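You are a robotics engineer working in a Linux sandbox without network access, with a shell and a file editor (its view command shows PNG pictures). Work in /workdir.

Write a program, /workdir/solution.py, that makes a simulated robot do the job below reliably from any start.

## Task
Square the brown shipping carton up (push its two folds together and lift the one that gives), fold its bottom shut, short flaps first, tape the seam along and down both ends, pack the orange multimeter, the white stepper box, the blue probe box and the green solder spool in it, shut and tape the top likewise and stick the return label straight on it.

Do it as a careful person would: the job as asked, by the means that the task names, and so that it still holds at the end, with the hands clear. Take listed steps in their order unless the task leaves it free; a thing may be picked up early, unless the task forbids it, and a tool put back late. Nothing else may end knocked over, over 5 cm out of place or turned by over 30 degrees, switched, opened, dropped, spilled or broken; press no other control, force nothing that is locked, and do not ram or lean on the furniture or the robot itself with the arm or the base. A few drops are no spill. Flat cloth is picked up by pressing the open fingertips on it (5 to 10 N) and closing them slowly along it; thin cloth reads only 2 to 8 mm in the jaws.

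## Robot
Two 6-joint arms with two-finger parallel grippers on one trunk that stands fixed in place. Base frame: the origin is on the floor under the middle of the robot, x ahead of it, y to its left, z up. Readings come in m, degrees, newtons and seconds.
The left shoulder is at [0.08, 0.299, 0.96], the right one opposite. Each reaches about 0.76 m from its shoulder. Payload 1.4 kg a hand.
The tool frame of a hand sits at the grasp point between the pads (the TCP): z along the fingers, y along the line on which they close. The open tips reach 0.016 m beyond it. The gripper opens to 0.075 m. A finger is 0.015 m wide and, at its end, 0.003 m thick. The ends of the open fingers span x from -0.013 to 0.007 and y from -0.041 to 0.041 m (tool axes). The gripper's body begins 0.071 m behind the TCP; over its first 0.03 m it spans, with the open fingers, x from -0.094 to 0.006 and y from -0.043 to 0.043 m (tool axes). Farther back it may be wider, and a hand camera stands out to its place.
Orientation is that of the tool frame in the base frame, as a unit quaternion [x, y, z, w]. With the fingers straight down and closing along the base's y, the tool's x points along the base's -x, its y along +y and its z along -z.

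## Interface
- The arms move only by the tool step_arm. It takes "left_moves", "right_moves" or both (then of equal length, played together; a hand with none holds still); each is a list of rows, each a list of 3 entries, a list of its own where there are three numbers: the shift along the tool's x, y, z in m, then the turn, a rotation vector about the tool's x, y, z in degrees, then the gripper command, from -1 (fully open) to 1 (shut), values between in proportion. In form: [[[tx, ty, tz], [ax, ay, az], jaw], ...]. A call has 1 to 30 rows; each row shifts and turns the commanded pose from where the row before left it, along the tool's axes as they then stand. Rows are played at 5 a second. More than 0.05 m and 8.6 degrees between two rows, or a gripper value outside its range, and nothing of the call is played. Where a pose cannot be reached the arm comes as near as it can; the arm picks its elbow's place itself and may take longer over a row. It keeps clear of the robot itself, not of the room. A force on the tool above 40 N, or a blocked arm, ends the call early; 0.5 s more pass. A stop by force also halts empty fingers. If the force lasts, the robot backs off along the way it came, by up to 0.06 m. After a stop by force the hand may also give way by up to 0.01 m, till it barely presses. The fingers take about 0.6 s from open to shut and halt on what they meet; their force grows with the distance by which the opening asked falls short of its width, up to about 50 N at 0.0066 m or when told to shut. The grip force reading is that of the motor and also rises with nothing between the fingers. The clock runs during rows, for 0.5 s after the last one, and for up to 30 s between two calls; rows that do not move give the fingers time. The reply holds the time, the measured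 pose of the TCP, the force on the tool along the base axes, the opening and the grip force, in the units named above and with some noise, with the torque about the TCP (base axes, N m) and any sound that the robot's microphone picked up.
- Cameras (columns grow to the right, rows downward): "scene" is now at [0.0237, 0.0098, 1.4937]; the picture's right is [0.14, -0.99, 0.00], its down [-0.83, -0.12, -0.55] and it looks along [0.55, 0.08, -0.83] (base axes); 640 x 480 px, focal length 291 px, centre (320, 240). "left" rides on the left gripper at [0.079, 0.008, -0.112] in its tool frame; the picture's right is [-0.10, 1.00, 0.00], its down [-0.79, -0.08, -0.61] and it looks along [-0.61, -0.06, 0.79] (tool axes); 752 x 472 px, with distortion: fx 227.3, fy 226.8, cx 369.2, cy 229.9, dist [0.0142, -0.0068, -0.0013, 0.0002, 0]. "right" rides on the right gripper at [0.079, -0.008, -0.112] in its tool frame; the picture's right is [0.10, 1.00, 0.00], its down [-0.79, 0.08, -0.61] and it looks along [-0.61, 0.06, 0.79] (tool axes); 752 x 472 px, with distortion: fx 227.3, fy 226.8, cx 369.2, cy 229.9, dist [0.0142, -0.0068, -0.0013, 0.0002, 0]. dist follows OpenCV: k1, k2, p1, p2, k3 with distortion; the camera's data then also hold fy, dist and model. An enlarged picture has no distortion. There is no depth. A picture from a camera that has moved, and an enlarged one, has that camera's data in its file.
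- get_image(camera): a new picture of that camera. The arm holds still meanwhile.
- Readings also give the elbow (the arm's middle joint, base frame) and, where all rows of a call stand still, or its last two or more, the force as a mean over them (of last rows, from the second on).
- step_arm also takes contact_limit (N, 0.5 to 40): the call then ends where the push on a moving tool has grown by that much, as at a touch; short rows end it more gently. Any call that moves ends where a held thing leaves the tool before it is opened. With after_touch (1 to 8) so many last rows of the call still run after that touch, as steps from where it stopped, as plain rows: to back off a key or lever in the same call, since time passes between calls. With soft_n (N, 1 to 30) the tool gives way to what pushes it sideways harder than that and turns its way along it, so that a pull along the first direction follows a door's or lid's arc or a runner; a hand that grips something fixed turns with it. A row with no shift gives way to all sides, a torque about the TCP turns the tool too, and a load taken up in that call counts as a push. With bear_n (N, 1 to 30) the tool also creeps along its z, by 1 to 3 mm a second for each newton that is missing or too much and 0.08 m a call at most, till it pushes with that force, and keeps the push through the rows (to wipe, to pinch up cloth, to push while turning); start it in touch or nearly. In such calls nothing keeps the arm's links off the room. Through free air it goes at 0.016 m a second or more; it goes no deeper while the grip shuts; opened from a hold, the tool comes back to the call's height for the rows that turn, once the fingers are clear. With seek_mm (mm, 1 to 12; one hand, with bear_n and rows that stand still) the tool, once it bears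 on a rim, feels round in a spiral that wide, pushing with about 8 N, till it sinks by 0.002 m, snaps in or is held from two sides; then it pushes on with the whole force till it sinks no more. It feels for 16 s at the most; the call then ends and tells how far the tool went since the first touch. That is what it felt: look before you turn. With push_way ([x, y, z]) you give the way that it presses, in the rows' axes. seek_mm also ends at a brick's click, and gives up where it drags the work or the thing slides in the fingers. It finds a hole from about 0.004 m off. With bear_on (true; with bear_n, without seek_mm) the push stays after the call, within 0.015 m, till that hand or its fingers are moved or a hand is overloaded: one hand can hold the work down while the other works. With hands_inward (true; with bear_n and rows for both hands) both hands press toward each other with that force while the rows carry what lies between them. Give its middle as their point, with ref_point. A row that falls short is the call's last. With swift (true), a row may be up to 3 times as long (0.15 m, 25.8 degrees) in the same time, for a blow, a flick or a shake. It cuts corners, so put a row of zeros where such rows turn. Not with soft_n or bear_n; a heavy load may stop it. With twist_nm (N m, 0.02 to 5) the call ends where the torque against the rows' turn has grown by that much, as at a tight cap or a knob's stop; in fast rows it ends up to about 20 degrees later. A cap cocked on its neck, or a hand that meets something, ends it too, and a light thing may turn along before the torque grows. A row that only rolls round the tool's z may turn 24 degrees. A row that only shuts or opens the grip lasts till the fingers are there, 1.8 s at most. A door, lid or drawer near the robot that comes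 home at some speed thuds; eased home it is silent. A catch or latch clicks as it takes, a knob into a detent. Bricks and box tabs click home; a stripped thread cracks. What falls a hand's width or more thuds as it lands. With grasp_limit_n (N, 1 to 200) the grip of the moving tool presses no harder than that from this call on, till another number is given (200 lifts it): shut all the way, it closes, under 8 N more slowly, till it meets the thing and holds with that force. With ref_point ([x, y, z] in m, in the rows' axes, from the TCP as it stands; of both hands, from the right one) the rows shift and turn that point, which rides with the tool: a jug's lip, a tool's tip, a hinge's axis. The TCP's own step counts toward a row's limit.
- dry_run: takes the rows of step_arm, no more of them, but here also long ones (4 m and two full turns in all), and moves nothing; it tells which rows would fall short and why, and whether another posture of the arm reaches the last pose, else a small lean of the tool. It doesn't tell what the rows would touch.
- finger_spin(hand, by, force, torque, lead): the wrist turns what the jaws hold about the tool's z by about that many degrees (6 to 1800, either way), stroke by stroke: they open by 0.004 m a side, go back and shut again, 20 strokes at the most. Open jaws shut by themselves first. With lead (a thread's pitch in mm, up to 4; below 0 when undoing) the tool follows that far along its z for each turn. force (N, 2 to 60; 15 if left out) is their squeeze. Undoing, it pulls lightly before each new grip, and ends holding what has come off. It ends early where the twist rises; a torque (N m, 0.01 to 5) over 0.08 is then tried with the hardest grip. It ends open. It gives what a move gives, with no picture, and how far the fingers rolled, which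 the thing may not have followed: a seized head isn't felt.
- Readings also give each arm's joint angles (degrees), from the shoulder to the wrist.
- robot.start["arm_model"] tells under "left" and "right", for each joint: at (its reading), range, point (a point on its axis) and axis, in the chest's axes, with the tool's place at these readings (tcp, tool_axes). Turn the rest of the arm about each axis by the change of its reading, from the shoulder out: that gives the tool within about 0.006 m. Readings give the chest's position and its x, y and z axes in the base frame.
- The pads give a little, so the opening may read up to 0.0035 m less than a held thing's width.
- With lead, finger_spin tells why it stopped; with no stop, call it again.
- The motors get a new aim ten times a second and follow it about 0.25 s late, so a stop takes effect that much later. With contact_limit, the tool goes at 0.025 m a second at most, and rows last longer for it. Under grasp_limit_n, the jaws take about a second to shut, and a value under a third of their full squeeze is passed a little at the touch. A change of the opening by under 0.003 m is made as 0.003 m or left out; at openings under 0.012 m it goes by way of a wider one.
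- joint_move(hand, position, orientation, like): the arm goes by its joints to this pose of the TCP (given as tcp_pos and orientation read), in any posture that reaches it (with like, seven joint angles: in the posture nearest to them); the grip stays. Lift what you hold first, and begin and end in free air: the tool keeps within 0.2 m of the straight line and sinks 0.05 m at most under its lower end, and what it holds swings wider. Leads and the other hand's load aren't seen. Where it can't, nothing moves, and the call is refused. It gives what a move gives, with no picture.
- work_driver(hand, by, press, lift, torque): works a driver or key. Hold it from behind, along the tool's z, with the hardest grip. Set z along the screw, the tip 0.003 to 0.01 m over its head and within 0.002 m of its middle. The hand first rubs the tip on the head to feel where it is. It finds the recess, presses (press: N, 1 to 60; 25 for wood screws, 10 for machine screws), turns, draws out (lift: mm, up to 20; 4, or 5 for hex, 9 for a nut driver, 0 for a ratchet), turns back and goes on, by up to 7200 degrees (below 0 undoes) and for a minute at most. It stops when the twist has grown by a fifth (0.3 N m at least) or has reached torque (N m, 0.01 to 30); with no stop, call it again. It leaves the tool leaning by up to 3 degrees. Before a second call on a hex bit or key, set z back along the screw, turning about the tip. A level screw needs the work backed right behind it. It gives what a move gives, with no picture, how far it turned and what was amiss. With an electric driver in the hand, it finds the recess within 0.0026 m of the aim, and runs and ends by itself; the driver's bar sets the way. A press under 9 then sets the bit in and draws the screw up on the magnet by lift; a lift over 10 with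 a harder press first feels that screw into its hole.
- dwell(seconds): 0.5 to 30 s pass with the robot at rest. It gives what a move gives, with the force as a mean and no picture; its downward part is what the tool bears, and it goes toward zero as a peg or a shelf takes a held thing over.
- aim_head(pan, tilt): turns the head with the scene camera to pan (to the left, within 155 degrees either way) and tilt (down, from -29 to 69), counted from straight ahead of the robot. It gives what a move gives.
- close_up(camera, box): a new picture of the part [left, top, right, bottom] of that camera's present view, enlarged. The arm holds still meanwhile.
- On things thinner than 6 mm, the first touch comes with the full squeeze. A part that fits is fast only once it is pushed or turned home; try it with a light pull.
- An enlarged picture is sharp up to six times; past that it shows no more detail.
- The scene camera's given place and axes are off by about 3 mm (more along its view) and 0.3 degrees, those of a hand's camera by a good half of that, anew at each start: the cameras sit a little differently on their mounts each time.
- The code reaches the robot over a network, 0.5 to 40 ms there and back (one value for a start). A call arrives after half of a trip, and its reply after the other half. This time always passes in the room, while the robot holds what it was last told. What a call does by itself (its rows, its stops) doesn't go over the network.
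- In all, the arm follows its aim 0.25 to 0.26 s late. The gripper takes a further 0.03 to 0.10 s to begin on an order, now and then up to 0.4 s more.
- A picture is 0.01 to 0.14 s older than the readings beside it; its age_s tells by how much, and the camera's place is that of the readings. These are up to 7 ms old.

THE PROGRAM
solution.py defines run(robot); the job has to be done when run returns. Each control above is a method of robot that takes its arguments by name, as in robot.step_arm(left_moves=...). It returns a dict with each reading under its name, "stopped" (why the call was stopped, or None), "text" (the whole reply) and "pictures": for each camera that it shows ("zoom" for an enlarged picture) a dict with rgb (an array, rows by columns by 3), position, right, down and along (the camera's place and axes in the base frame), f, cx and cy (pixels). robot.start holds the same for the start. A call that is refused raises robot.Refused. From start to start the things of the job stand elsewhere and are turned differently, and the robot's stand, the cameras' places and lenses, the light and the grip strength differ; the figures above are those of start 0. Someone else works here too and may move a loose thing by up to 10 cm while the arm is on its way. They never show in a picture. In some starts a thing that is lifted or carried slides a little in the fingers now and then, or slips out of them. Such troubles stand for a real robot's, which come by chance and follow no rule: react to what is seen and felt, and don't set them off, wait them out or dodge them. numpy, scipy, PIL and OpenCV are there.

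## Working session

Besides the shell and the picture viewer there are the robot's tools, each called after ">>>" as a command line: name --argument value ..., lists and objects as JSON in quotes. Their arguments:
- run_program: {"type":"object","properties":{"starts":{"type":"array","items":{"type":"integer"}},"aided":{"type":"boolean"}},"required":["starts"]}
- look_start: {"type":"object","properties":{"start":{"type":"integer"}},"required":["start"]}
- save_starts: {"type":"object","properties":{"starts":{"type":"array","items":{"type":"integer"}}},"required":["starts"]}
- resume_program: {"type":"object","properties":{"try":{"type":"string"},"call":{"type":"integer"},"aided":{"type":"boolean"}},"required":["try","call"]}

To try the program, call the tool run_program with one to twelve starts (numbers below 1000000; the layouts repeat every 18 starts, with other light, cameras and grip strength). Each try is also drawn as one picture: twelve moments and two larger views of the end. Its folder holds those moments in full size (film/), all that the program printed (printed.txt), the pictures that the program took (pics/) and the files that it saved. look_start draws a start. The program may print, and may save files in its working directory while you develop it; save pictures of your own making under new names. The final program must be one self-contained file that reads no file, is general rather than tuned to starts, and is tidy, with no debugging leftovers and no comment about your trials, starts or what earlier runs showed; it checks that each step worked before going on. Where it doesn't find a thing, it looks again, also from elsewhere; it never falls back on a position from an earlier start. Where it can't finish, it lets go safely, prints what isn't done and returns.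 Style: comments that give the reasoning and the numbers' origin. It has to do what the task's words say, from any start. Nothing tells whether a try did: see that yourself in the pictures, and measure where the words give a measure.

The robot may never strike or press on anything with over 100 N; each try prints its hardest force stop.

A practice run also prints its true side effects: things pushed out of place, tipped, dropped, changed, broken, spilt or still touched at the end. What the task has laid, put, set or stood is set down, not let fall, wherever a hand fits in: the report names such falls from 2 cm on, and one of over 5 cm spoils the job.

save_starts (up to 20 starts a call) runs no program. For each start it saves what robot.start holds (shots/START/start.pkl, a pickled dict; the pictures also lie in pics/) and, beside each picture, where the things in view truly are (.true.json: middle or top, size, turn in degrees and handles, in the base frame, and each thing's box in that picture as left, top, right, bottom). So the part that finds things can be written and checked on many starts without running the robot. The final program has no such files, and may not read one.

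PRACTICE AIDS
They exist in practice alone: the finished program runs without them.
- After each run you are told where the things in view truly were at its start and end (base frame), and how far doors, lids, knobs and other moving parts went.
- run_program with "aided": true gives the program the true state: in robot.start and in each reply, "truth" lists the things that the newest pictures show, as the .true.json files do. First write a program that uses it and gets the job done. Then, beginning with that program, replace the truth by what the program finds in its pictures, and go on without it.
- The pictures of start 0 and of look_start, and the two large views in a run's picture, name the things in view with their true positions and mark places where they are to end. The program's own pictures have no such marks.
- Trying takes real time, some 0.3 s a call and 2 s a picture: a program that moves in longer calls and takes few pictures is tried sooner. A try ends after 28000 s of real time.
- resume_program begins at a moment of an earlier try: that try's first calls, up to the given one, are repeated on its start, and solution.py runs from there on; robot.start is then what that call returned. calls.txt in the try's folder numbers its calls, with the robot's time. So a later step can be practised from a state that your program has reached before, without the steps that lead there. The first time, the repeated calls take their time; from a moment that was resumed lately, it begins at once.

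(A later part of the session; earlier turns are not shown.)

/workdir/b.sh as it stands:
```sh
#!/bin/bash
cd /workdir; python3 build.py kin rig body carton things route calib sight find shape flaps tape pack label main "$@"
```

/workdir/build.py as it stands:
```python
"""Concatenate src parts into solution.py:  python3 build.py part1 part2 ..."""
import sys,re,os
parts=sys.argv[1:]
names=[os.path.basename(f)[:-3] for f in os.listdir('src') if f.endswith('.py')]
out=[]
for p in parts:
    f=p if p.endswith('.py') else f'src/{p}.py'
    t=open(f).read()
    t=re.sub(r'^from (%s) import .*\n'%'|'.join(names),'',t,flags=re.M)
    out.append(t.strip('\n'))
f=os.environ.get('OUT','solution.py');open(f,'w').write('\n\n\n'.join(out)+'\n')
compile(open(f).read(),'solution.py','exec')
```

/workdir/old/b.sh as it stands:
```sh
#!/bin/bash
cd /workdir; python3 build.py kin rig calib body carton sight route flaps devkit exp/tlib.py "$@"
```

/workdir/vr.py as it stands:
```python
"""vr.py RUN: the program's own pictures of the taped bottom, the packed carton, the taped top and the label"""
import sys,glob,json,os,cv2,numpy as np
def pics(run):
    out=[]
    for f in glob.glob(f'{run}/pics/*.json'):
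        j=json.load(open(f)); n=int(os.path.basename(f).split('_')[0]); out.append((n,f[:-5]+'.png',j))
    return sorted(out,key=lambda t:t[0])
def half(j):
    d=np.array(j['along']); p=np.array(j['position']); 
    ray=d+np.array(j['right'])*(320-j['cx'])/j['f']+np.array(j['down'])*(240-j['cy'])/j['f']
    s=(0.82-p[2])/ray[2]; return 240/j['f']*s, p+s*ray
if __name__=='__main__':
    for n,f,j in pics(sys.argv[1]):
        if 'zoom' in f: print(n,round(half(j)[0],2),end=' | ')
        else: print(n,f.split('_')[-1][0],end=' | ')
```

```bash
cd /workdir && ./b.sh && python3 -c "import solution" && awk 'length>140' solution.py | head -3; python3 -m pyflakes solution.py 2>/dev/null | head; cp solution.py old/plain_c.py; python3 vv.py runs/156_start6*
```

```text
(no output)
```

View /workdir/pics/m.png

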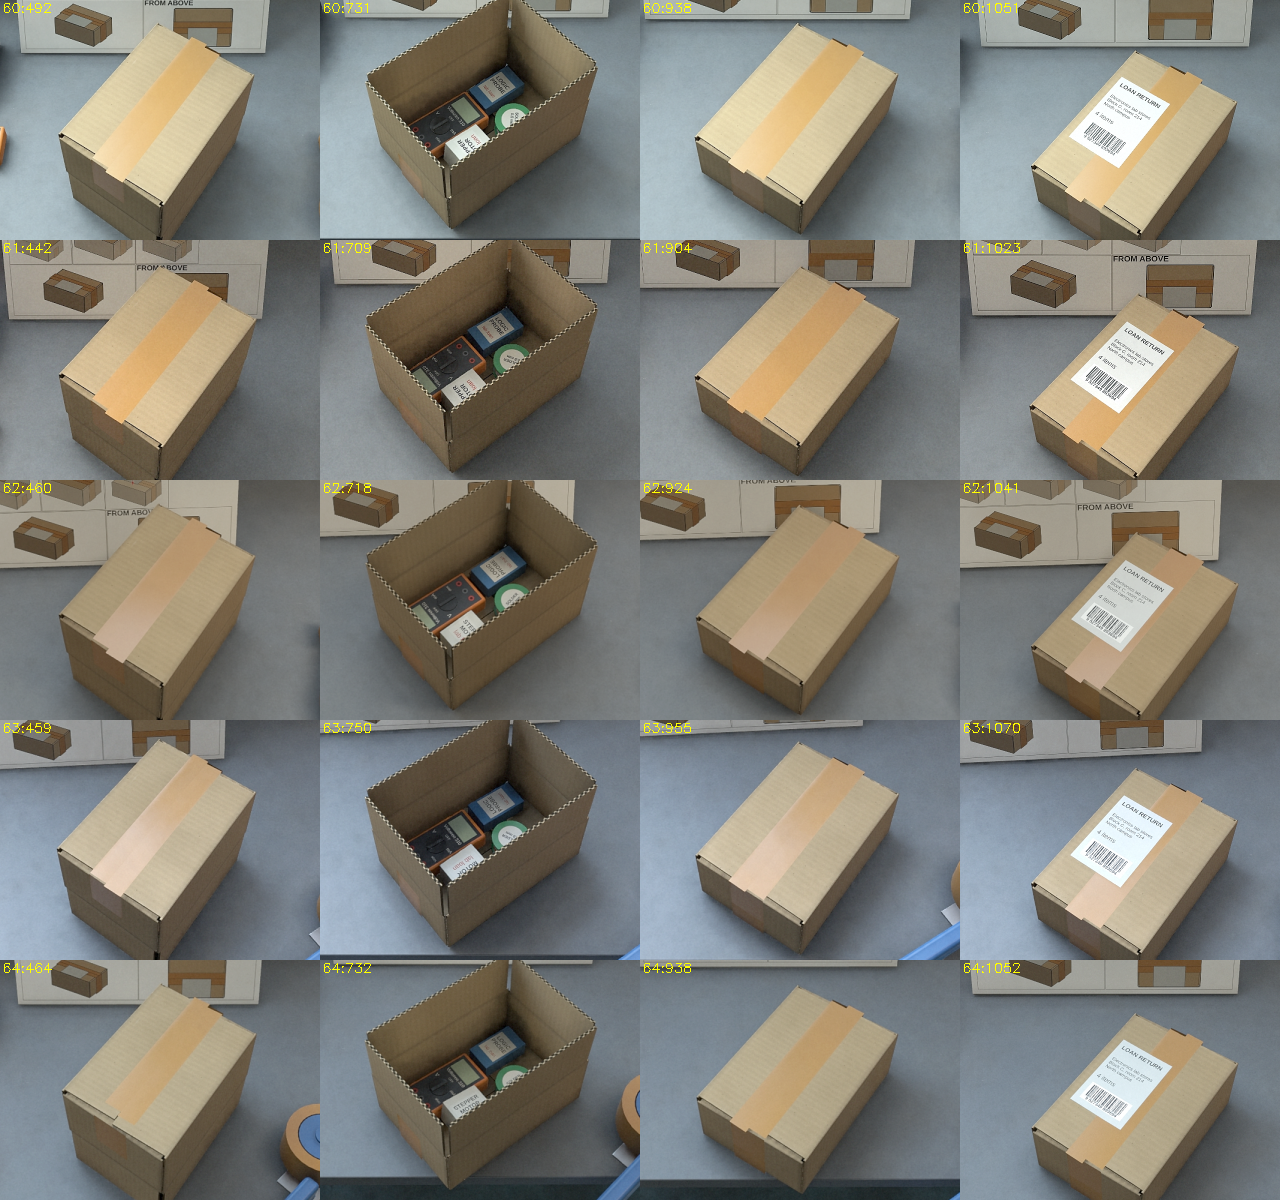

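>>> run_program --starts '[65,66,67,68,69,70]'

```text
start 65: the program ran to its end; ended at 2190 s after 1000 calls; force stops 0; side effects: none; picture: runs/169_start65/film.png
truly, at the start (base frame, m): brown shipping carton middle [0.391, 0.03, 0.742], turned -87.0 degrees; orange multimeter middle [0.405, 0.261, 0.755], turned 5.0 degrees; brown shipping carton inside top [0.351, 0.027, 0.818], turned -87.0 degrees; white stepper box middle [0.314, 0.353, 0.759], turned 26.0 degrees; blue probe box middle [0.488, 0.386, 0.752], turned -7.0 degrees; green solder spool middle [0.527, -0.418, 0.754], turned -54.0 degrees; return label middle [0.568, 0.333, 0.815], turned -92.0 degrees; brown shipping carton back bottom flap middle [0.316, -0.125, 0.751], turned to 0.0 degrees (shut 90.0, open 0.0); brown shipping carton front bottom flap middle [0.307, 0.025, 0.742], turned to 0.0 degrees (shut 90.0, open 0.0); brown shipping carton left bottom flap middle [0.309, 0.06, 0.748], turned to 0.0 degrees (shut 90.0, open 0.0); brown shipping carton back wall middle [0.4, -0.12, 0.751], turned to 178.0 degrees (shut 90.0, open 0.0); brown shipping carton left wall middle [0.389, 0.065, 0.748], turned to 2.0 degrees (shut 90.0, open 0.0); white sleeve middle [0.349, 0.536, 0.762], turned 90.0 degrees; white sleeve middle [0.349, 0.562, 0.762], turned 90.0 degrees; white sleeve middle [0.349, 0.588, 0.762], turned 90.0 degrees; white sleeve middle [0.349, 0.614, 0.762], turned 90.0 degrees
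truly, at the end (base frame, m): blue probe box middle [0.519, -0.03, 0.759], turned 53.0 degrees; return label middle [0.463, -0.012, 0.835], turned -126.0 degrees; white sleeve middle [0.349, 0.562, 0.762], turned 90.0 degrees; white sleeve middle [0.349, 0.536, 0.762], turned 90.0 degrees; white sleeve middle [0.349, 0.588, 0.762], turned 90.0 degrees; digit tube middle [0.407, -0.569, 0.778], turned -82.0 degrees; white sleeve middle [0.349, 0.614, 0.762], turned 90.0 degrees; digit tube middle [0.407, -0.615, 0.778], turned -104.0 degrees; ball castor middle [0.394, 0.575, 0.765], turned -90.0 degrees; digit tube middle [0.407, -0.661, 0.778], turned -65.0 degrees; red thumb nut middle [0.308, 0.684, 0.746], turned -90.0 degrees; digit tube middle [0.459, -0.569, 0.778], turned -95.0 degrees; digit tube middle [0.459, -0.615, 0.778], turned -78.0 degrees; red thumb nut middle [0.359, 0.684, 0.746], turned -90.0 degrees; lithium cell middle [0.438, 0.575, 0.759], turned -90.0 degrees; tube rack middle [0.433, -0.615, 0.748], turned -90.0 degrees
truly, parts that move: brown shipping carton back bottom flap turns from 90 (shut) to 0 (open) degrees: 0 at the start, -12.3 to 90.3 on the way, 90 at the end; brown shipping carton front bottom flap turns from 90 (shut) to 0 (open) degrees: 0 at the start, -15.4 to 90.3 on the way, 90 at the end; brown shipping carton left bottom flap turns from 90 (shut) to 0 (open) degrees: 0 at the start, 0 to 129.3 on the way, 89.7 at the end; brown shipping carton back wall turns from 90 (shut) to 0 (open) degrees: 178 at the start, 45 to 178 on the way, 91.7 at the end; brown shipping carton left wall turns from 90 (shut) to 0 (open) degrees: 2 at the start, 2 to 135 on the way, 88.3 at the end; brown shipping carton back top flap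 turns from 90 (shut) to 0 (open) degrees: 0 at the start, -2.2 to 90.3 on the way, 89.9 at the end; brown shipping carton front top flap turns from 90 (shut) to 0 (open) degrees: 0 at the start, -8.8 to 90.3 on the way, 90.1 at the end; brown shipping carton left top flap turns from 90 (shut) to 0 (open) degrees: 0 at the start, 0 to 116 on the way, 89.8 at the end
the label is 1.4 degrees off the seam
done

start 66: the program ran to its end; ended at 2287 s after 1051 calls; force stops 0; side effects: none; picture: runs/169_start66/film.png
truly, at the start (base frame, m): brown shipping carton middle [0.464, 0.027, 0.742], turned -109.0 degrees; orange multimeter middle [0.391, 0.245, 0.755], turned 106.0 degrees; brown shipping carton inside top [0.426, 0.04, 0.818], turned -109.0 degrees; white stepper box middle [0.38, 0.42, 0.759], turned -37.0 degrees; blue probe box middle [0.523, 0.275, 0.752], turned 102.0 degrees; green solder spool middle [0.545, -0.433, 0.754], turned -4.0 degrees; return label middle [0.63, 0.311, 0.815], turned -73.0 degrees; brown shipping carton back bottom flap middle [0.336, -0.088, 0.751], turned to 0.0 degrees (shut 90.0, open 0.0); brown shipping carton right bottom flap middle [0.328, -0.122, 0.744], turned to -0.0 degrees (shut 90.0, open 0.0); brown shipping carton back wall middle [0.415, -0.115, 0.751], turned to 178.0 degrees (shut 90.0, open 0.0); brown shipping carton front bottom flap middle [0.385, 0.054, 0.742], turned to 0.0 degrees (shut 90.0, open 0.0); brown shipping carton left bottom flap middle [0.4, 0.086, 0.748], turned to 0.0 degrees (shut 90.0, open 0.0); white sleeve middle [0.399, 0.536, 0.762], turned 90.0 degrees; white sleeve middle [0.399, 0.562, 0.762], turned 90.0 degrees; white sleeve middle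 [0.399, 0.588, 0.762], turned 90.0 degrees; brown shipping carton back top flap middle [0.494, -0.142, 0.751], turned to 0.0 degrees (shut 90.0, open 0.0)
truly, at the end (base frame, m): blue probe box middle [0.521, -0.022, 0.759], turned -125.0 degrees; return label middle [0.465, -0.003, 0.835], turned -127.0 degrees; white sleeve middle [0.399, 0.562, 0.762], turned 90.0 degrees; white sleeve middle [0.399, 0.536, 0.762], turned 90.0 degrees; white sleeve middle [0.399, 0.588, 0.762], turned 90.0 degrees; white sleeve middle [0.399, 0.614, 0.762], turned 90.0 degrees; digit tube middle [0.457, -0.569, 0.778], turned -82.0 degrees; digit tube middle [0.457, -0.615, 0.778], turned -104.0 degrees; red thumb nut middle [0.358, 0.684, 0.746], turned -90.0 degrees; ball castor middle [0.444, 0.575, 0.765], turned -90.0 degrees; digit tube middle [0.457, -0.661, 0.778], turned -65.0 degrees; red thumb nut middle [0.409, 0.684, 0.746], turned -90.0 degrees; red thumb nut middle [0.358, 0.74, 0.746], turned -90.0 degrees; digit tube middle [0.509, -0.569, 0.778], turned -95.0 degrees; digit tube middle [0.509, -0.615, 0.778], turned -78.0 degrees; lithium cell middle [0.488, 0.575, 0.759], turned -90.0 degrees
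truly, parts that move: brown shipping carton back bottom flap turns from 90 (shut) to 0 (open) degrees: 0 at the start, -10.2 to 90.3 on the way, 90 at the end; brown shipping carton right bottom flap turns from 90 (shut) to 0 (open) degrees: -0 at the start, -0 to 129.2 on the way, 89.7 at the end; brown shipping carton back wall turns from 90 (shut) to 0 (open) degrees: 178 at the start, 45 to 178 on the way, 92.6 at the end; brown shipping carton front bottom flap turns from 90 (shut) to 0 (open) degrees: 0 at the start, -7.9 to 90.3 on the way, 90 at the end; brown shipping carton left bottom flap turns from 90 (shut) to 0 (open) degrees: 0 at the start, 0 to 128.5 on the way, 89.7 at the end; brown shipping carton back top flap turns from 90 (shut) to 0 (open) degrees: 0 at the start, -3.1 to 90.3 on the way, 89.9 at the end; brown shipping carton left wall turns from 90 (shut) to 0 (open) degrees: 2 at the start, 2 to 135 on the way, 87.4 at the end; brown shipping carton left top flap turns from 90 (shut) to 0 (open) degrees: 0 at the start, 0 to 114.9 on the way, 89.8 at the end
could not pack the probe box: stopped in row 7 (left hand): the held thing left the tool; the commanded pose is now the measured one
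the label is 0.6 degrees off the seam
done

start 67: the program ran to its end; ended at 2207 s after 1041 calls; force stops 0; side effects: none; picture: runs/169_start67/film.png
truly, at the start (base frame, m): brown shipping carton middle [0.537, 0.175, 0.742], turned -90.0 degrees; orange multimeter middle [0.509, 0.4, 0.755], turned -106.0 degrees; brown shipping carton inside top [0.497, 0.175, 0.818], turned -90.0 degrees; white stepper box middle [0.391, 0.542, 0.759], turned 62.0 degrees; blue probe box middle [0.542, 0.482, 0.752], turned 95.0 degrees; green solder spool middle [0.542, -0.31, 0.754], turned -75.0 degrees; return label middle [0.647, 0.41, 0.815], turned -90.0 degrees; brown shipping carton back bottom flap middle [0.453, 0.025, 0.751], turned to 0.0 degrees (shut 90.0, open 0.0); brown shipping carton right bottom flap middle [0.457, -0.01, 0.744], turned to -0.0 degrees (shut 90.0, open 0.0); white sleeve middle [0.449, 0.636, 0.762], turned 90.0 degrees; white sleeve middle [0.449, 0.662, 0.762], turned 90.0 degrees; white sleeve middle [0.449, 0.688, 0.762], turned 90.0 degrees; white sleeve middle [0.449, 0.714, 0.762], turned 90.0 degrees; red thumb nut middle [0.408, 0.784, 0.746], turned -90.0 degrees; brown shipping carton front bottom flap middle [0.453, 0.175, 0.742], turned to 0.0 degrees (shut 90.0, open 0.0); ball castor middle [0.494, 0.675, 0.765], turned -90.0 degrees
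truly, at the end (base frame, m): brown shipping carton middle [0.511, 0.035, 0.787], turned -37.0 degrees; blue probe box middle [0.539, -0.036, 0.759], turned 49.0 degrees; return label middle [0.482, -0.01, 0.835], turned -127.0 degrees; white sleeve middle [0.449, 0.636, 0.762], turned 90.0 degrees; white sleeve middle [0.449, 0.662, 0.762], turned 90.0 degrees; digit tube middle [0.507, -0.561, 0.778], turned -65.0 degrees; digit tube middle [0.507, -0.515, 0.778], turned -104.0 degrees; white sleeve middle [0.449, 0.688, 0.762], turned 90.0 degrees; digit tube middle [0.507, -0.469, 0.778], turned -82.0 degrees; white sleeve middle [0.449, 0.714, 0.762], turned 90.0 degrees; ball castor middle [0.494, 0.675, 0.765], turned -90.0 degrees; red thumb nut middle [0.408, 0.784, 0.746], turned -90.0 degrees; digit tube middle [0.559, -0.561, 0.778], turned -118.0 degrees; digit tube middle [0.559, -0.515, 0.778], turned -78.0 degrees; tube rack middle [0.533, -0.515, 0.748], turned -90.0 degrees; digit tube middle [0.559, -0.469, 0.778], turned -95.0 degrees
truly, parts that move: brown shipping carton back bottom flap turns from 90 (shut) to 0 (open) degrees: 0 at the start, -10.3 to 90.3 on the way, 90 at the end; brown shipping carton right bottom flap turns from 90 (shut) to 0 (open) degrees: -0 at the start, -0 to 128.8 on the way, 89.7 at the end; brown shipping carton front bottom flap turns from 90 (shut) to 0 (open) degrees: 0 at the start, -8.2 to 90.3 on the way, 90 at the end; brown shipping carton back wall turns from 90 (shut) to 0 (open) degrees: 178 at the start, 45 to 178 on the way, 92.2 at the end; brown shipping carton left bottom flap turns from 90 (shut) to 0 (open) degrees: 0 at the start, 0 to 129.6 on the way, 89.7 at the end; brown shipping carton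 left wall turns from 90 (shut) to 0 (open) degrees: 2 at the start, 2 to 135 on the way, 87.8 at the end; brown shipping carton left top flap turns from 90 (shut) to 0 (open) degrees: 0 at the start, 0 to 115.4 on the way, 89.8 at the end; brown shipping carton front top flap turns from 90 (shut) to 0 (open) degrees: 0 at the start, -9.6 to 90.3 on the way, 90.1 at the end
the label is 1.0 degrees off the seam
done

start 68: the program ran to its end; ended at 714 s after 325 calls; force stops 1, the hardest at 40 N; side effects: none; picture: runs/169_start68/film.png
truly, at the start (base frame, m): brown shipping carton middle [0.487, -0.029, 0.742], turned -80.0 degrees; orange multimeter middle [0.541, 0.323, 0.755], turned 102.0 degrees; brown shipping carton inside top [0.448, -0.036, 0.818], turned -80.0 degrees; white stepper box middle [0.422, 0.196, 0.759], turned 138.0 degrees; blue probe box middle [0.529, 0.183, 0.752], turned 104.0 degrees; green solder spool middle [0.523, -0.553, 0.754], turned -2.0 degrees; return label middle [0.657, 0.189, 0.815], turned -89.0 degrees; white sleeve middle [0.449, 0.514, 0.762], turned 90.0 degrees; white sleeve middle [0.449, 0.488, 0.762], turned 90.0 degrees; red thumb nut middle [0.408, 0.584, 0.746], turned -90.0 degrees; white sleeve middle [0.449, 0.462, 0.762], turned 90.0 degrees; white sleeve middle [0.449, 0.436, 0.762], turned 90.0 degrees; ball castor middle [0.494, 0.475, 0.765], turned -90.0 degrees; red thumb nut middle [0.459, 0.584, 0.746], turned -90.0 degrees; red thumb nut middle [0.408, 0.64, 0.746], turned -90.0 degrees; brown shipping carton front bottom flap middle [0.405, -0.044, 0.742], turned to 0.0 degrees (shut 90.0, open 0.0)
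truly, at the end (base frame, m): brown shipping carton middle [0.495, -0.008, 0.742], turned -91.0 degrees; orange multimeter middle [0.541, 0.323, 0.755], turned 102.0 degrees; brown shipping carton inside top [0.456, -0.007, 0.818], turned -91.0 degrees; white stepper box middle [0.422, 0.201, 0.759], turned 138.0 degrees; blue probe box middle [0.529, 0.199, 0.752], turned 99.0 degrees; green solder spool middle [0.523, -0.553, 0.754], turned -2.0 degrees; return label middle [0.657, 0.189, 0.815], turned -89.0 degrees; red thumb nut middle [0.408, 0.584, 0.746], turned -90.0 degrees; red thumb nut middle [0.408, 0.64, 0.746], turned -90.0 degrees; red thumb nut middle [0.459, 0.584, 0.746], turned -90.0 degrees; red thumb nut middle [0.459, 0.64, 0.746], turned -90.0 degrees; ball castor middle [0.494, 0.475, 0.765], turned -90.0 degrees; digit tube middle [0.507, -0.669, 0.778], turned -82.0 degrees; digit tube middle [0.507, -0.715, 0.778], turned -104.0 degrees; lithium cell middle [0.538, 0.475, 0.759], turned -90.0 degrees; green microcontroller board middle [0.532, 0.61, 0.746], turned -86.0 degrees
truly, parts that move: brown shipping carton front bottom flap turns from 90 (shut) to 0 (open) degrees: 0 at the start, 0 to 0.3 on the way, 0.3 at the end; brown shipping carton back bottom flap turns from 90 (shut) to 0 (open) degrees: 0 at the start, 0 to 0.4 on the way, 0.4 at the end; brown shipping carton left bottom flap turns from 90 (shut) to 0 (open) degrees: 0 at the start, 0 to 0.4 on the way, 0.1 at the end; brown shipping carton back wall turns from 90 (shut) to 0 (open) degrees: 178 at the start, 164.4 to 178 on the way, 178 at the end; brown shipping carton left wall turns from 90 (shut) to 0 (open) degrees: 2 at the start, 2 to 15.6 on the way,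 2 at the end; brown shipping carton left top flap turns from 90 (shut) to 0 (open) degrees: 0 at the start, -0.2 to 0 on the way, -0.2 at the end; brown shipping carton front top flap turns from 90 (shut) to 0 (open) degrees: 0 at the start, 0 to 0.6 on the way, 0.6 at the end; brown shipping carton back top flap turns from 90 (shut) to 0 (open) degrees: 0 at the start, -0.3 to 0 on the way, -0.2 at the end
could not square the carton up: the carton has not opened
could not square the carton up: the carton has not opened
could not square the carton up: the carton has not opened
could not square the carton up: stopped in row 9 (left hand): the force on the tool passed its limit at 40 N (the readings are from after the stop); the commanded pose is now the measured one
stopped because stopped in row 9 (left hand): the force on the tool passed its limit at 40 N (the readings are from after the stop); the commanded pose is now the measured one; not done: square the carton up; stand the carton up, bottom on top; lay the tape gun ready; fold the bottom's short flaps; crease the bottom's long flaps; tape the bottom; tip the carton over; stand the carton on its bottom; pack the multimeter; pack the stepper box; pack the probe box; pack the spool; fold the top's short flaps; crease the top's long flaps; tape the top; lay the label on; press the label down; put the tape gun back

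start 69: the program ran to its end; ended at 2213 s after 1067 calls; force stops 0; side effects: none; picture: runs/169_start69/film.png
truly, at the start (base frame, m): brown shipping carton middle [0.463, 0.083, 0.742], turned -77.0 degrees; orange multimeter middle [0.463, 0.374, 0.755], turned 133.0 degrees; brown shipping carton inside top [0.424, 0.074, 0.818], turned -77.0 degrees; white stepper box middle [0.575, 0.403, 0.759], turned -24.0 degrees; blue probe box middle [0.464, 0.484, 0.752], turned -74.0 degrees; green solder spool middle [0.451, -0.361, 0.754], turned -99.0 degrees; return label middle [0.724, 0.352, 0.815], turned -96.0 degrees; white sleeve middle [0.449, 0.586, 0.762], turned 90.0 degrees; white sleeve middle [0.449, 0.612, 0.762], turned 90.0 degrees; white sleeve middle [0.449, 0.638, 0.762], turned 90.0 degrees; white sleeve middle [0.449, 0.664, 0.762], turned 90.0 degrees; red thumb nut middle [0.408, 0.734, 0.746], turned -90.0 degrees; ball castor middle [0.494, 0.625, 0.765], turned -90.0 degrees; red thumb nut middle [0.408, 0.79, 0.746], turned -90.0 degrees; red thumb nut middle [0.459, 0.734, 0.746], turned -90.0 degrees; digit tube middle [0.507, -0.611, 0.778], turned -65.0 degrees
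truly, at the end (base frame, m): blue probe box middle [0.557, -0.039, 0.759], turned 53.0 degrees; return label middle [0.494, -0.015, 0.835], turned -127.0 degrees; white sleeve middle [0.449, 0.586, 0.762], turned 90.0 degrees; white sleeve middle [0.449, 0.612, 0.762], turned 90.0 degrees; white sleeve middle [0.449, 0.638, 0.762], turned 90.0 degrees; white sleeve middle [0.449, 0.664, 0.762], turned 90.0 degrees; digit tube middle [0.507, -0.565, 0.778], turned -104.0 degrees; digit tube middle [0.507, -0.519, 0.778], turned -82.0 degrees; digit tube middle [0.507, -0.611, 0.778], turned -65.0 degrees; ball castor middle [0.494, 0.625, 0.765], turned -90.0 degrees; red thumb nut middle [0.408, 0.734, 0.746], turned -90.0 degrees; digit tube middle [0.559, -0.565, 0.778], turned -78.0 degrees; red thumb nut middle [0.459, 0.734, 0.746], turned -90.0 degrees; digit tube middle [0.559, -0.519, 0.778], turned -95.0 degrees; tube rack middle [0.533, -0.565, 0.748], turned -90.0 degrees; digit tube middle [0.559, -0.611, 0.778], turned -118.0 degrees
truly, parts that move: brown shipping carton right bottom flap turns from 90 (shut) to 0 (open) degrees: -0 at the start, -0 to 130.5 on the way, 89.7 at the end; brown shipping carton back bottom flap turns from 90 (shut) to 0 (open) degrees: 0 at the start, -11 to 90.3 on the way, 90 at the end; brown shipping carton left wall turns from 90 (shut) to 0 (open) degrees: 2 at the start, 2 to 135 on the way, 87.4 at the end; brown shipping carton left bottom flap turns from 90 (shut) to 0 (open) degrees: 0 at the start, 0 to 128.6 on the way, 89.7 at the end; brown shipping carton left top flap turns from 90 (shut) to 0 (open) degrees: 0 at the start, 0 to 113.9 on the way, 89.8 at the end; brown shipping carton front bottom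 flap turns from 90 (shut) to 0 (open) degrees: 0 at the start, -7.8 to 90.3 on the way, 90 at the end; brown shipping carton front top flap turns from 90 (shut) to 0 (open) degrees: 0 at the start, -11.5 to 90.3 on the way, 90.1 at the end; brown shipping carton back wall turns from 90 (shut) to 0 (open) degrees: 178 at the start, 45 to 178 on the way, 92.6 at the end
the label is 0.7 degrees off the seam
done

start 70: the program ran to its end; ended at 2449 s after 1114 calls; force stops 0; side effects: none; picture: runs/169_start70/film.png
truly, at the start (base frame, m): brown shipping carton middle [0.426, 0.045, 0.742], turned -75.0 degrees; orange multimeter middle [0.426, 0.27, 0.755], turned -3.0 degrees; brown shipping carton inside top [0.388, 0.034, 0.818], turned -75.0 degrees; white stepper box middle [0.437, 0.407, 0.759], turned -50.0 degrees; blue probe box middle [0.519, 0.393, 0.752], turned 3.0 degrees; green solder spool middle [0.546, -0.408, 0.754], turned -83.0 degrees; return label middle [0.592, 0.302, 0.815], turned -90.0 degrees; brown shipping carton front bottom flap middle [0.346, 0.023, 0.742], turned to 0.0 degrees (shut 90.0, open 0.0); brown shipping carton left bottom flap middle [0.34, 0.058, 0.748], turned to 0.0 degrees (shut 90.0, open 0.0); brown shipping carton back bottom flap middle [0.385, -0.122, 0.751], turned to 0.0 degrees (shut 90.0, open 0.0); brown shipping carton left wall middle [0.417, 0.079, 0.748], turned to 2.0 degrees (shut 90.0, open 0.0); white sleeve middle [0.399, 0.536, 0.762], turned 90.0 degrees; brown shipping carton back wall middle [0.466, -0.1, 0.751], turned to 178.0 degrees (shut 90.0, open 0.0); white sleeve middle [0.399, 0.562, 0.762], turned 90.0 degrees; white sleeve middle [0.399,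 0.588, 0.762], turned 90.0 degrees; white sleeve middle [0.399, 0.614, 0.762], turned 90.0 degrees
truly, at the end (base frame, m): blue probe box middle [0.52, -0.043, 0.759], turned 50.0 degrees; return label middle [0.458, -0.019, 0.835], turned -128.0 degrees; white sleeve middle [0.399, 0.562, 0.762], turned 90.0 degrees; white sleeve middle [0.399, 0.536, 0.762], turned 90.0 degrees; white sleeve middle [0.399, 0.588, 0.762], turned 90.0 degrees; white sleeve middle [0.399, 0.614, 0.762], turned 90.0 degrees; digit tube middle [0.457, -0.569, 0.778], turned -82.0 degrees; ball castor middle [0.444, 0.575, 0.765], turned -90.0 degrees; digit tube middle [0.457, -0.615, 0.778], turned -104.0 degrees; red thumb nut middle [0.358, 0.684, 0.746], turned -90.0 degrees; digit tube middle [0.457, -0.661, 0.778], turned -65.0 degrees; red thumb nut middle [0.409, 0.684, 0.746], turned -90.0 degrees; red thumb nut middle [0.358, 0.74, 0.746], turned -90.0 degrees; digit tube middle [0.509, -0.569, 0.778], turned -95.0 degrees; lithium cell middle [0.488, 0.575, 0.759], turned -90.0 degrees; digit tube middle [0.509, -0.615, 0.778], turned -78.0 degrees
truly, parts that move: brown shipping carton front bottom flap turns from 90 (shut) to 0 (open) degrees: 0 at the start, -6.7 to 90.3 on the way, 90 at the end; brown shipping carton left bottom flap turns from 90 (shut) to 0 (open) degrees: 0 at the start, 0 to 128.7 on the way, 89.7 at the end; brown shipping carton back bottom flap turns from 90 (shut) to 0 (open) degrees: 0 at the start, -9.4 to 90.3 on the way, 90 at the end; brown shipping carton left wall turns from 90 (shut) to 0 (open) degrees: 2 at the start, 2 to 135 on the way, 87.4 at the end; brown shipping carton back wall turns from 90 (shut) to 0 (open) degrees: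 178 at the start, 45 to 178 on the way, 92.6 at the end; brown shipping carton left top flap turns from 90 (shut) to 0 (open) degrees: 0 at the start, 0 to 115.2 on the way, 89.8 at the end; brown shipping carton front top flap turns from 90 (shut) to 0 (open) degrees: 0 at the start, -9.7 to 90.3 on the way, 90.1 at the end; brown shipping carton back top flap turns from 90 (shut) to 0 (open) degrees: 0 at the start, -2.1 to 90.3 on the way, 90 at the end
could not square the carton up: the carton has not opened
could not stand the carton on its bottom: the carton has not stood up
could not stand the carton on its bottom: the left hand has missed its flap
the label is 0.8 degrees off the seam
done
```

```bash
cd /workdir && python3 vr.py runs/169_start68 | tr '|' '\n' | awk '$1>110 && ($2<0.2)' | tr '\n' '|'; echo; awk '$1>=135 && $1<=200 {printf "%s:%s:%s ", $1, $2, substr($4,1,1)}' runs/169_start68/calls.txt; echo; diff <(sed -n '/^def square_up/,/def swing_wall/p' src_old2/shape.py) /dev/null | cut -c3-
```

```text
 142 0.17 | 165 0.17 | 192 0.18 | 194 0.17 | 207 0.17 | 228 0.17 | 250 0.18 | 263 0.17 | 283 0.17 | 304 0.18 | 317 0.17 | 336 0.17 |
135:198.3:s 136:210.2:s 137:211.2:s 138:211.9:j 139:221.0:s 140:221.7:j 141:221.7:c 142:235.5:s 143:244.9:s 144:245.0:c 145:246.6:s 146:247.7:s 147:248.8:s 148:250.1:s 149:251.3:s 150:252.4:s 151:253.5:s 152:254.6:s 153:256.8:s 154:258.1:s 155:259.4:s 156:260.8:s 157:262.1:s 158:263.4:s 159:264.8:s 160:266.1:s 161:267.4:s 162:268.7:s 163:270.1:s 164:272.8:s 165:272.8:c 166:273.3:c 167:274.4:c 168:275.9:s 169:278.0:s 170:279.8:s 171:282.0:s 172:293.1:s 173:293.8:j 174:301.1:s 175:301.8:j 176:301.8:c 177:302.8:c 178:303.3:c 179:318.5:s 180:319.6:s 181:329.4:s 182:329.4:c 183:331.0:s 184:332.1:s 185:333.2:s 186:334.4:s 187:336.2:s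 188:338.3:s 189:339.5:s 190:340.8:s 191:352.8:s 192:353.7:s 193:354.4:j 194:363.5:s 195:364.2:j 196:364.2:c 197:379.0:s 198:388.8:s 199:388.8:c 200:390.4:s 
31d0
def square_up(rig):
    box = see_carton(rig, "skew")
    if abs(box.skew) < SQUARE_ENOUGH:
        return
    if box.skew == FLAT:
        drag_flat(rig)

    def tips(box, style, out, up):
        return {h: at_fold(seat(box), h, style[h], *(fold_start(box, h) + (SIDE[h] * out, up))) for h in HANDS}

    def squeeze(force, left_down, right_down):
        return {"left": S[:3, :3] @ vec(0, -force, -left_down), "right": S[:3, :3] @ vec(0, force, -right_down)}

    box = hover(rig, lambda box: {h: (T, PRY_OPENING * (h == "right")) for h, T in tips(box, fold_styles(rig, box), 0.016, 0.05).items()})
    S, style, risen = seat(box), fold_styles(rig, box), 90 + box.skew
    for hand in HANDS:
        rig.arm[hand].push_at = FOLD_TIP[hand]
    rig.reach(tips(box, style, 0.015, 0.015), speed=0.015)
    rig.reach(tips(box, style, 0.015, 0.005))
    rig.move({h: [T] * 3 for h, T in tips(box, style, 0.014, 0).items()}, push=squeeze(0, 2, 2), may_stop=True)
    seated = tips(box, style, 0, 0)
    rig.move(seated, speed=0.003, push=squeeze(3, 2, 2), may_stop=True)
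    # The fingertip snaps into the groove at about 5 N, which may set off a force stop. The flat creases then hold
    # until the squeeze is some 15 N with the fold lifted by a centimetre.
    for force, lift in ((5, 0), (6.5, 0), (8, 0), (8, 1), (11, 1), (13, 1), (15, 1), (17, 1), (19, 1)):
        if apply(inv(S) @ rig.at("right"), FOLD_TIP["right"])[2] < 0.022:
            rig.move({"left": [seated["left"]] * 4, "right": [shifted(seated["right"], 0.012 * lift * UP)] * 4}, push=squeeze(force, 6, 2 - 2 * lift), may_stop=True)
    # The squeeze has shifted the carton a little: the left fingertips tell where its fold is now.
    S = S @ pose((apply(inv(S) @ rig.at("left"), FOLD_TIP["left"])[1] - 0.1015) * LEFT)

    def swing_wall(angles, forces, left=None, bear=0.0, down=0.0):
```

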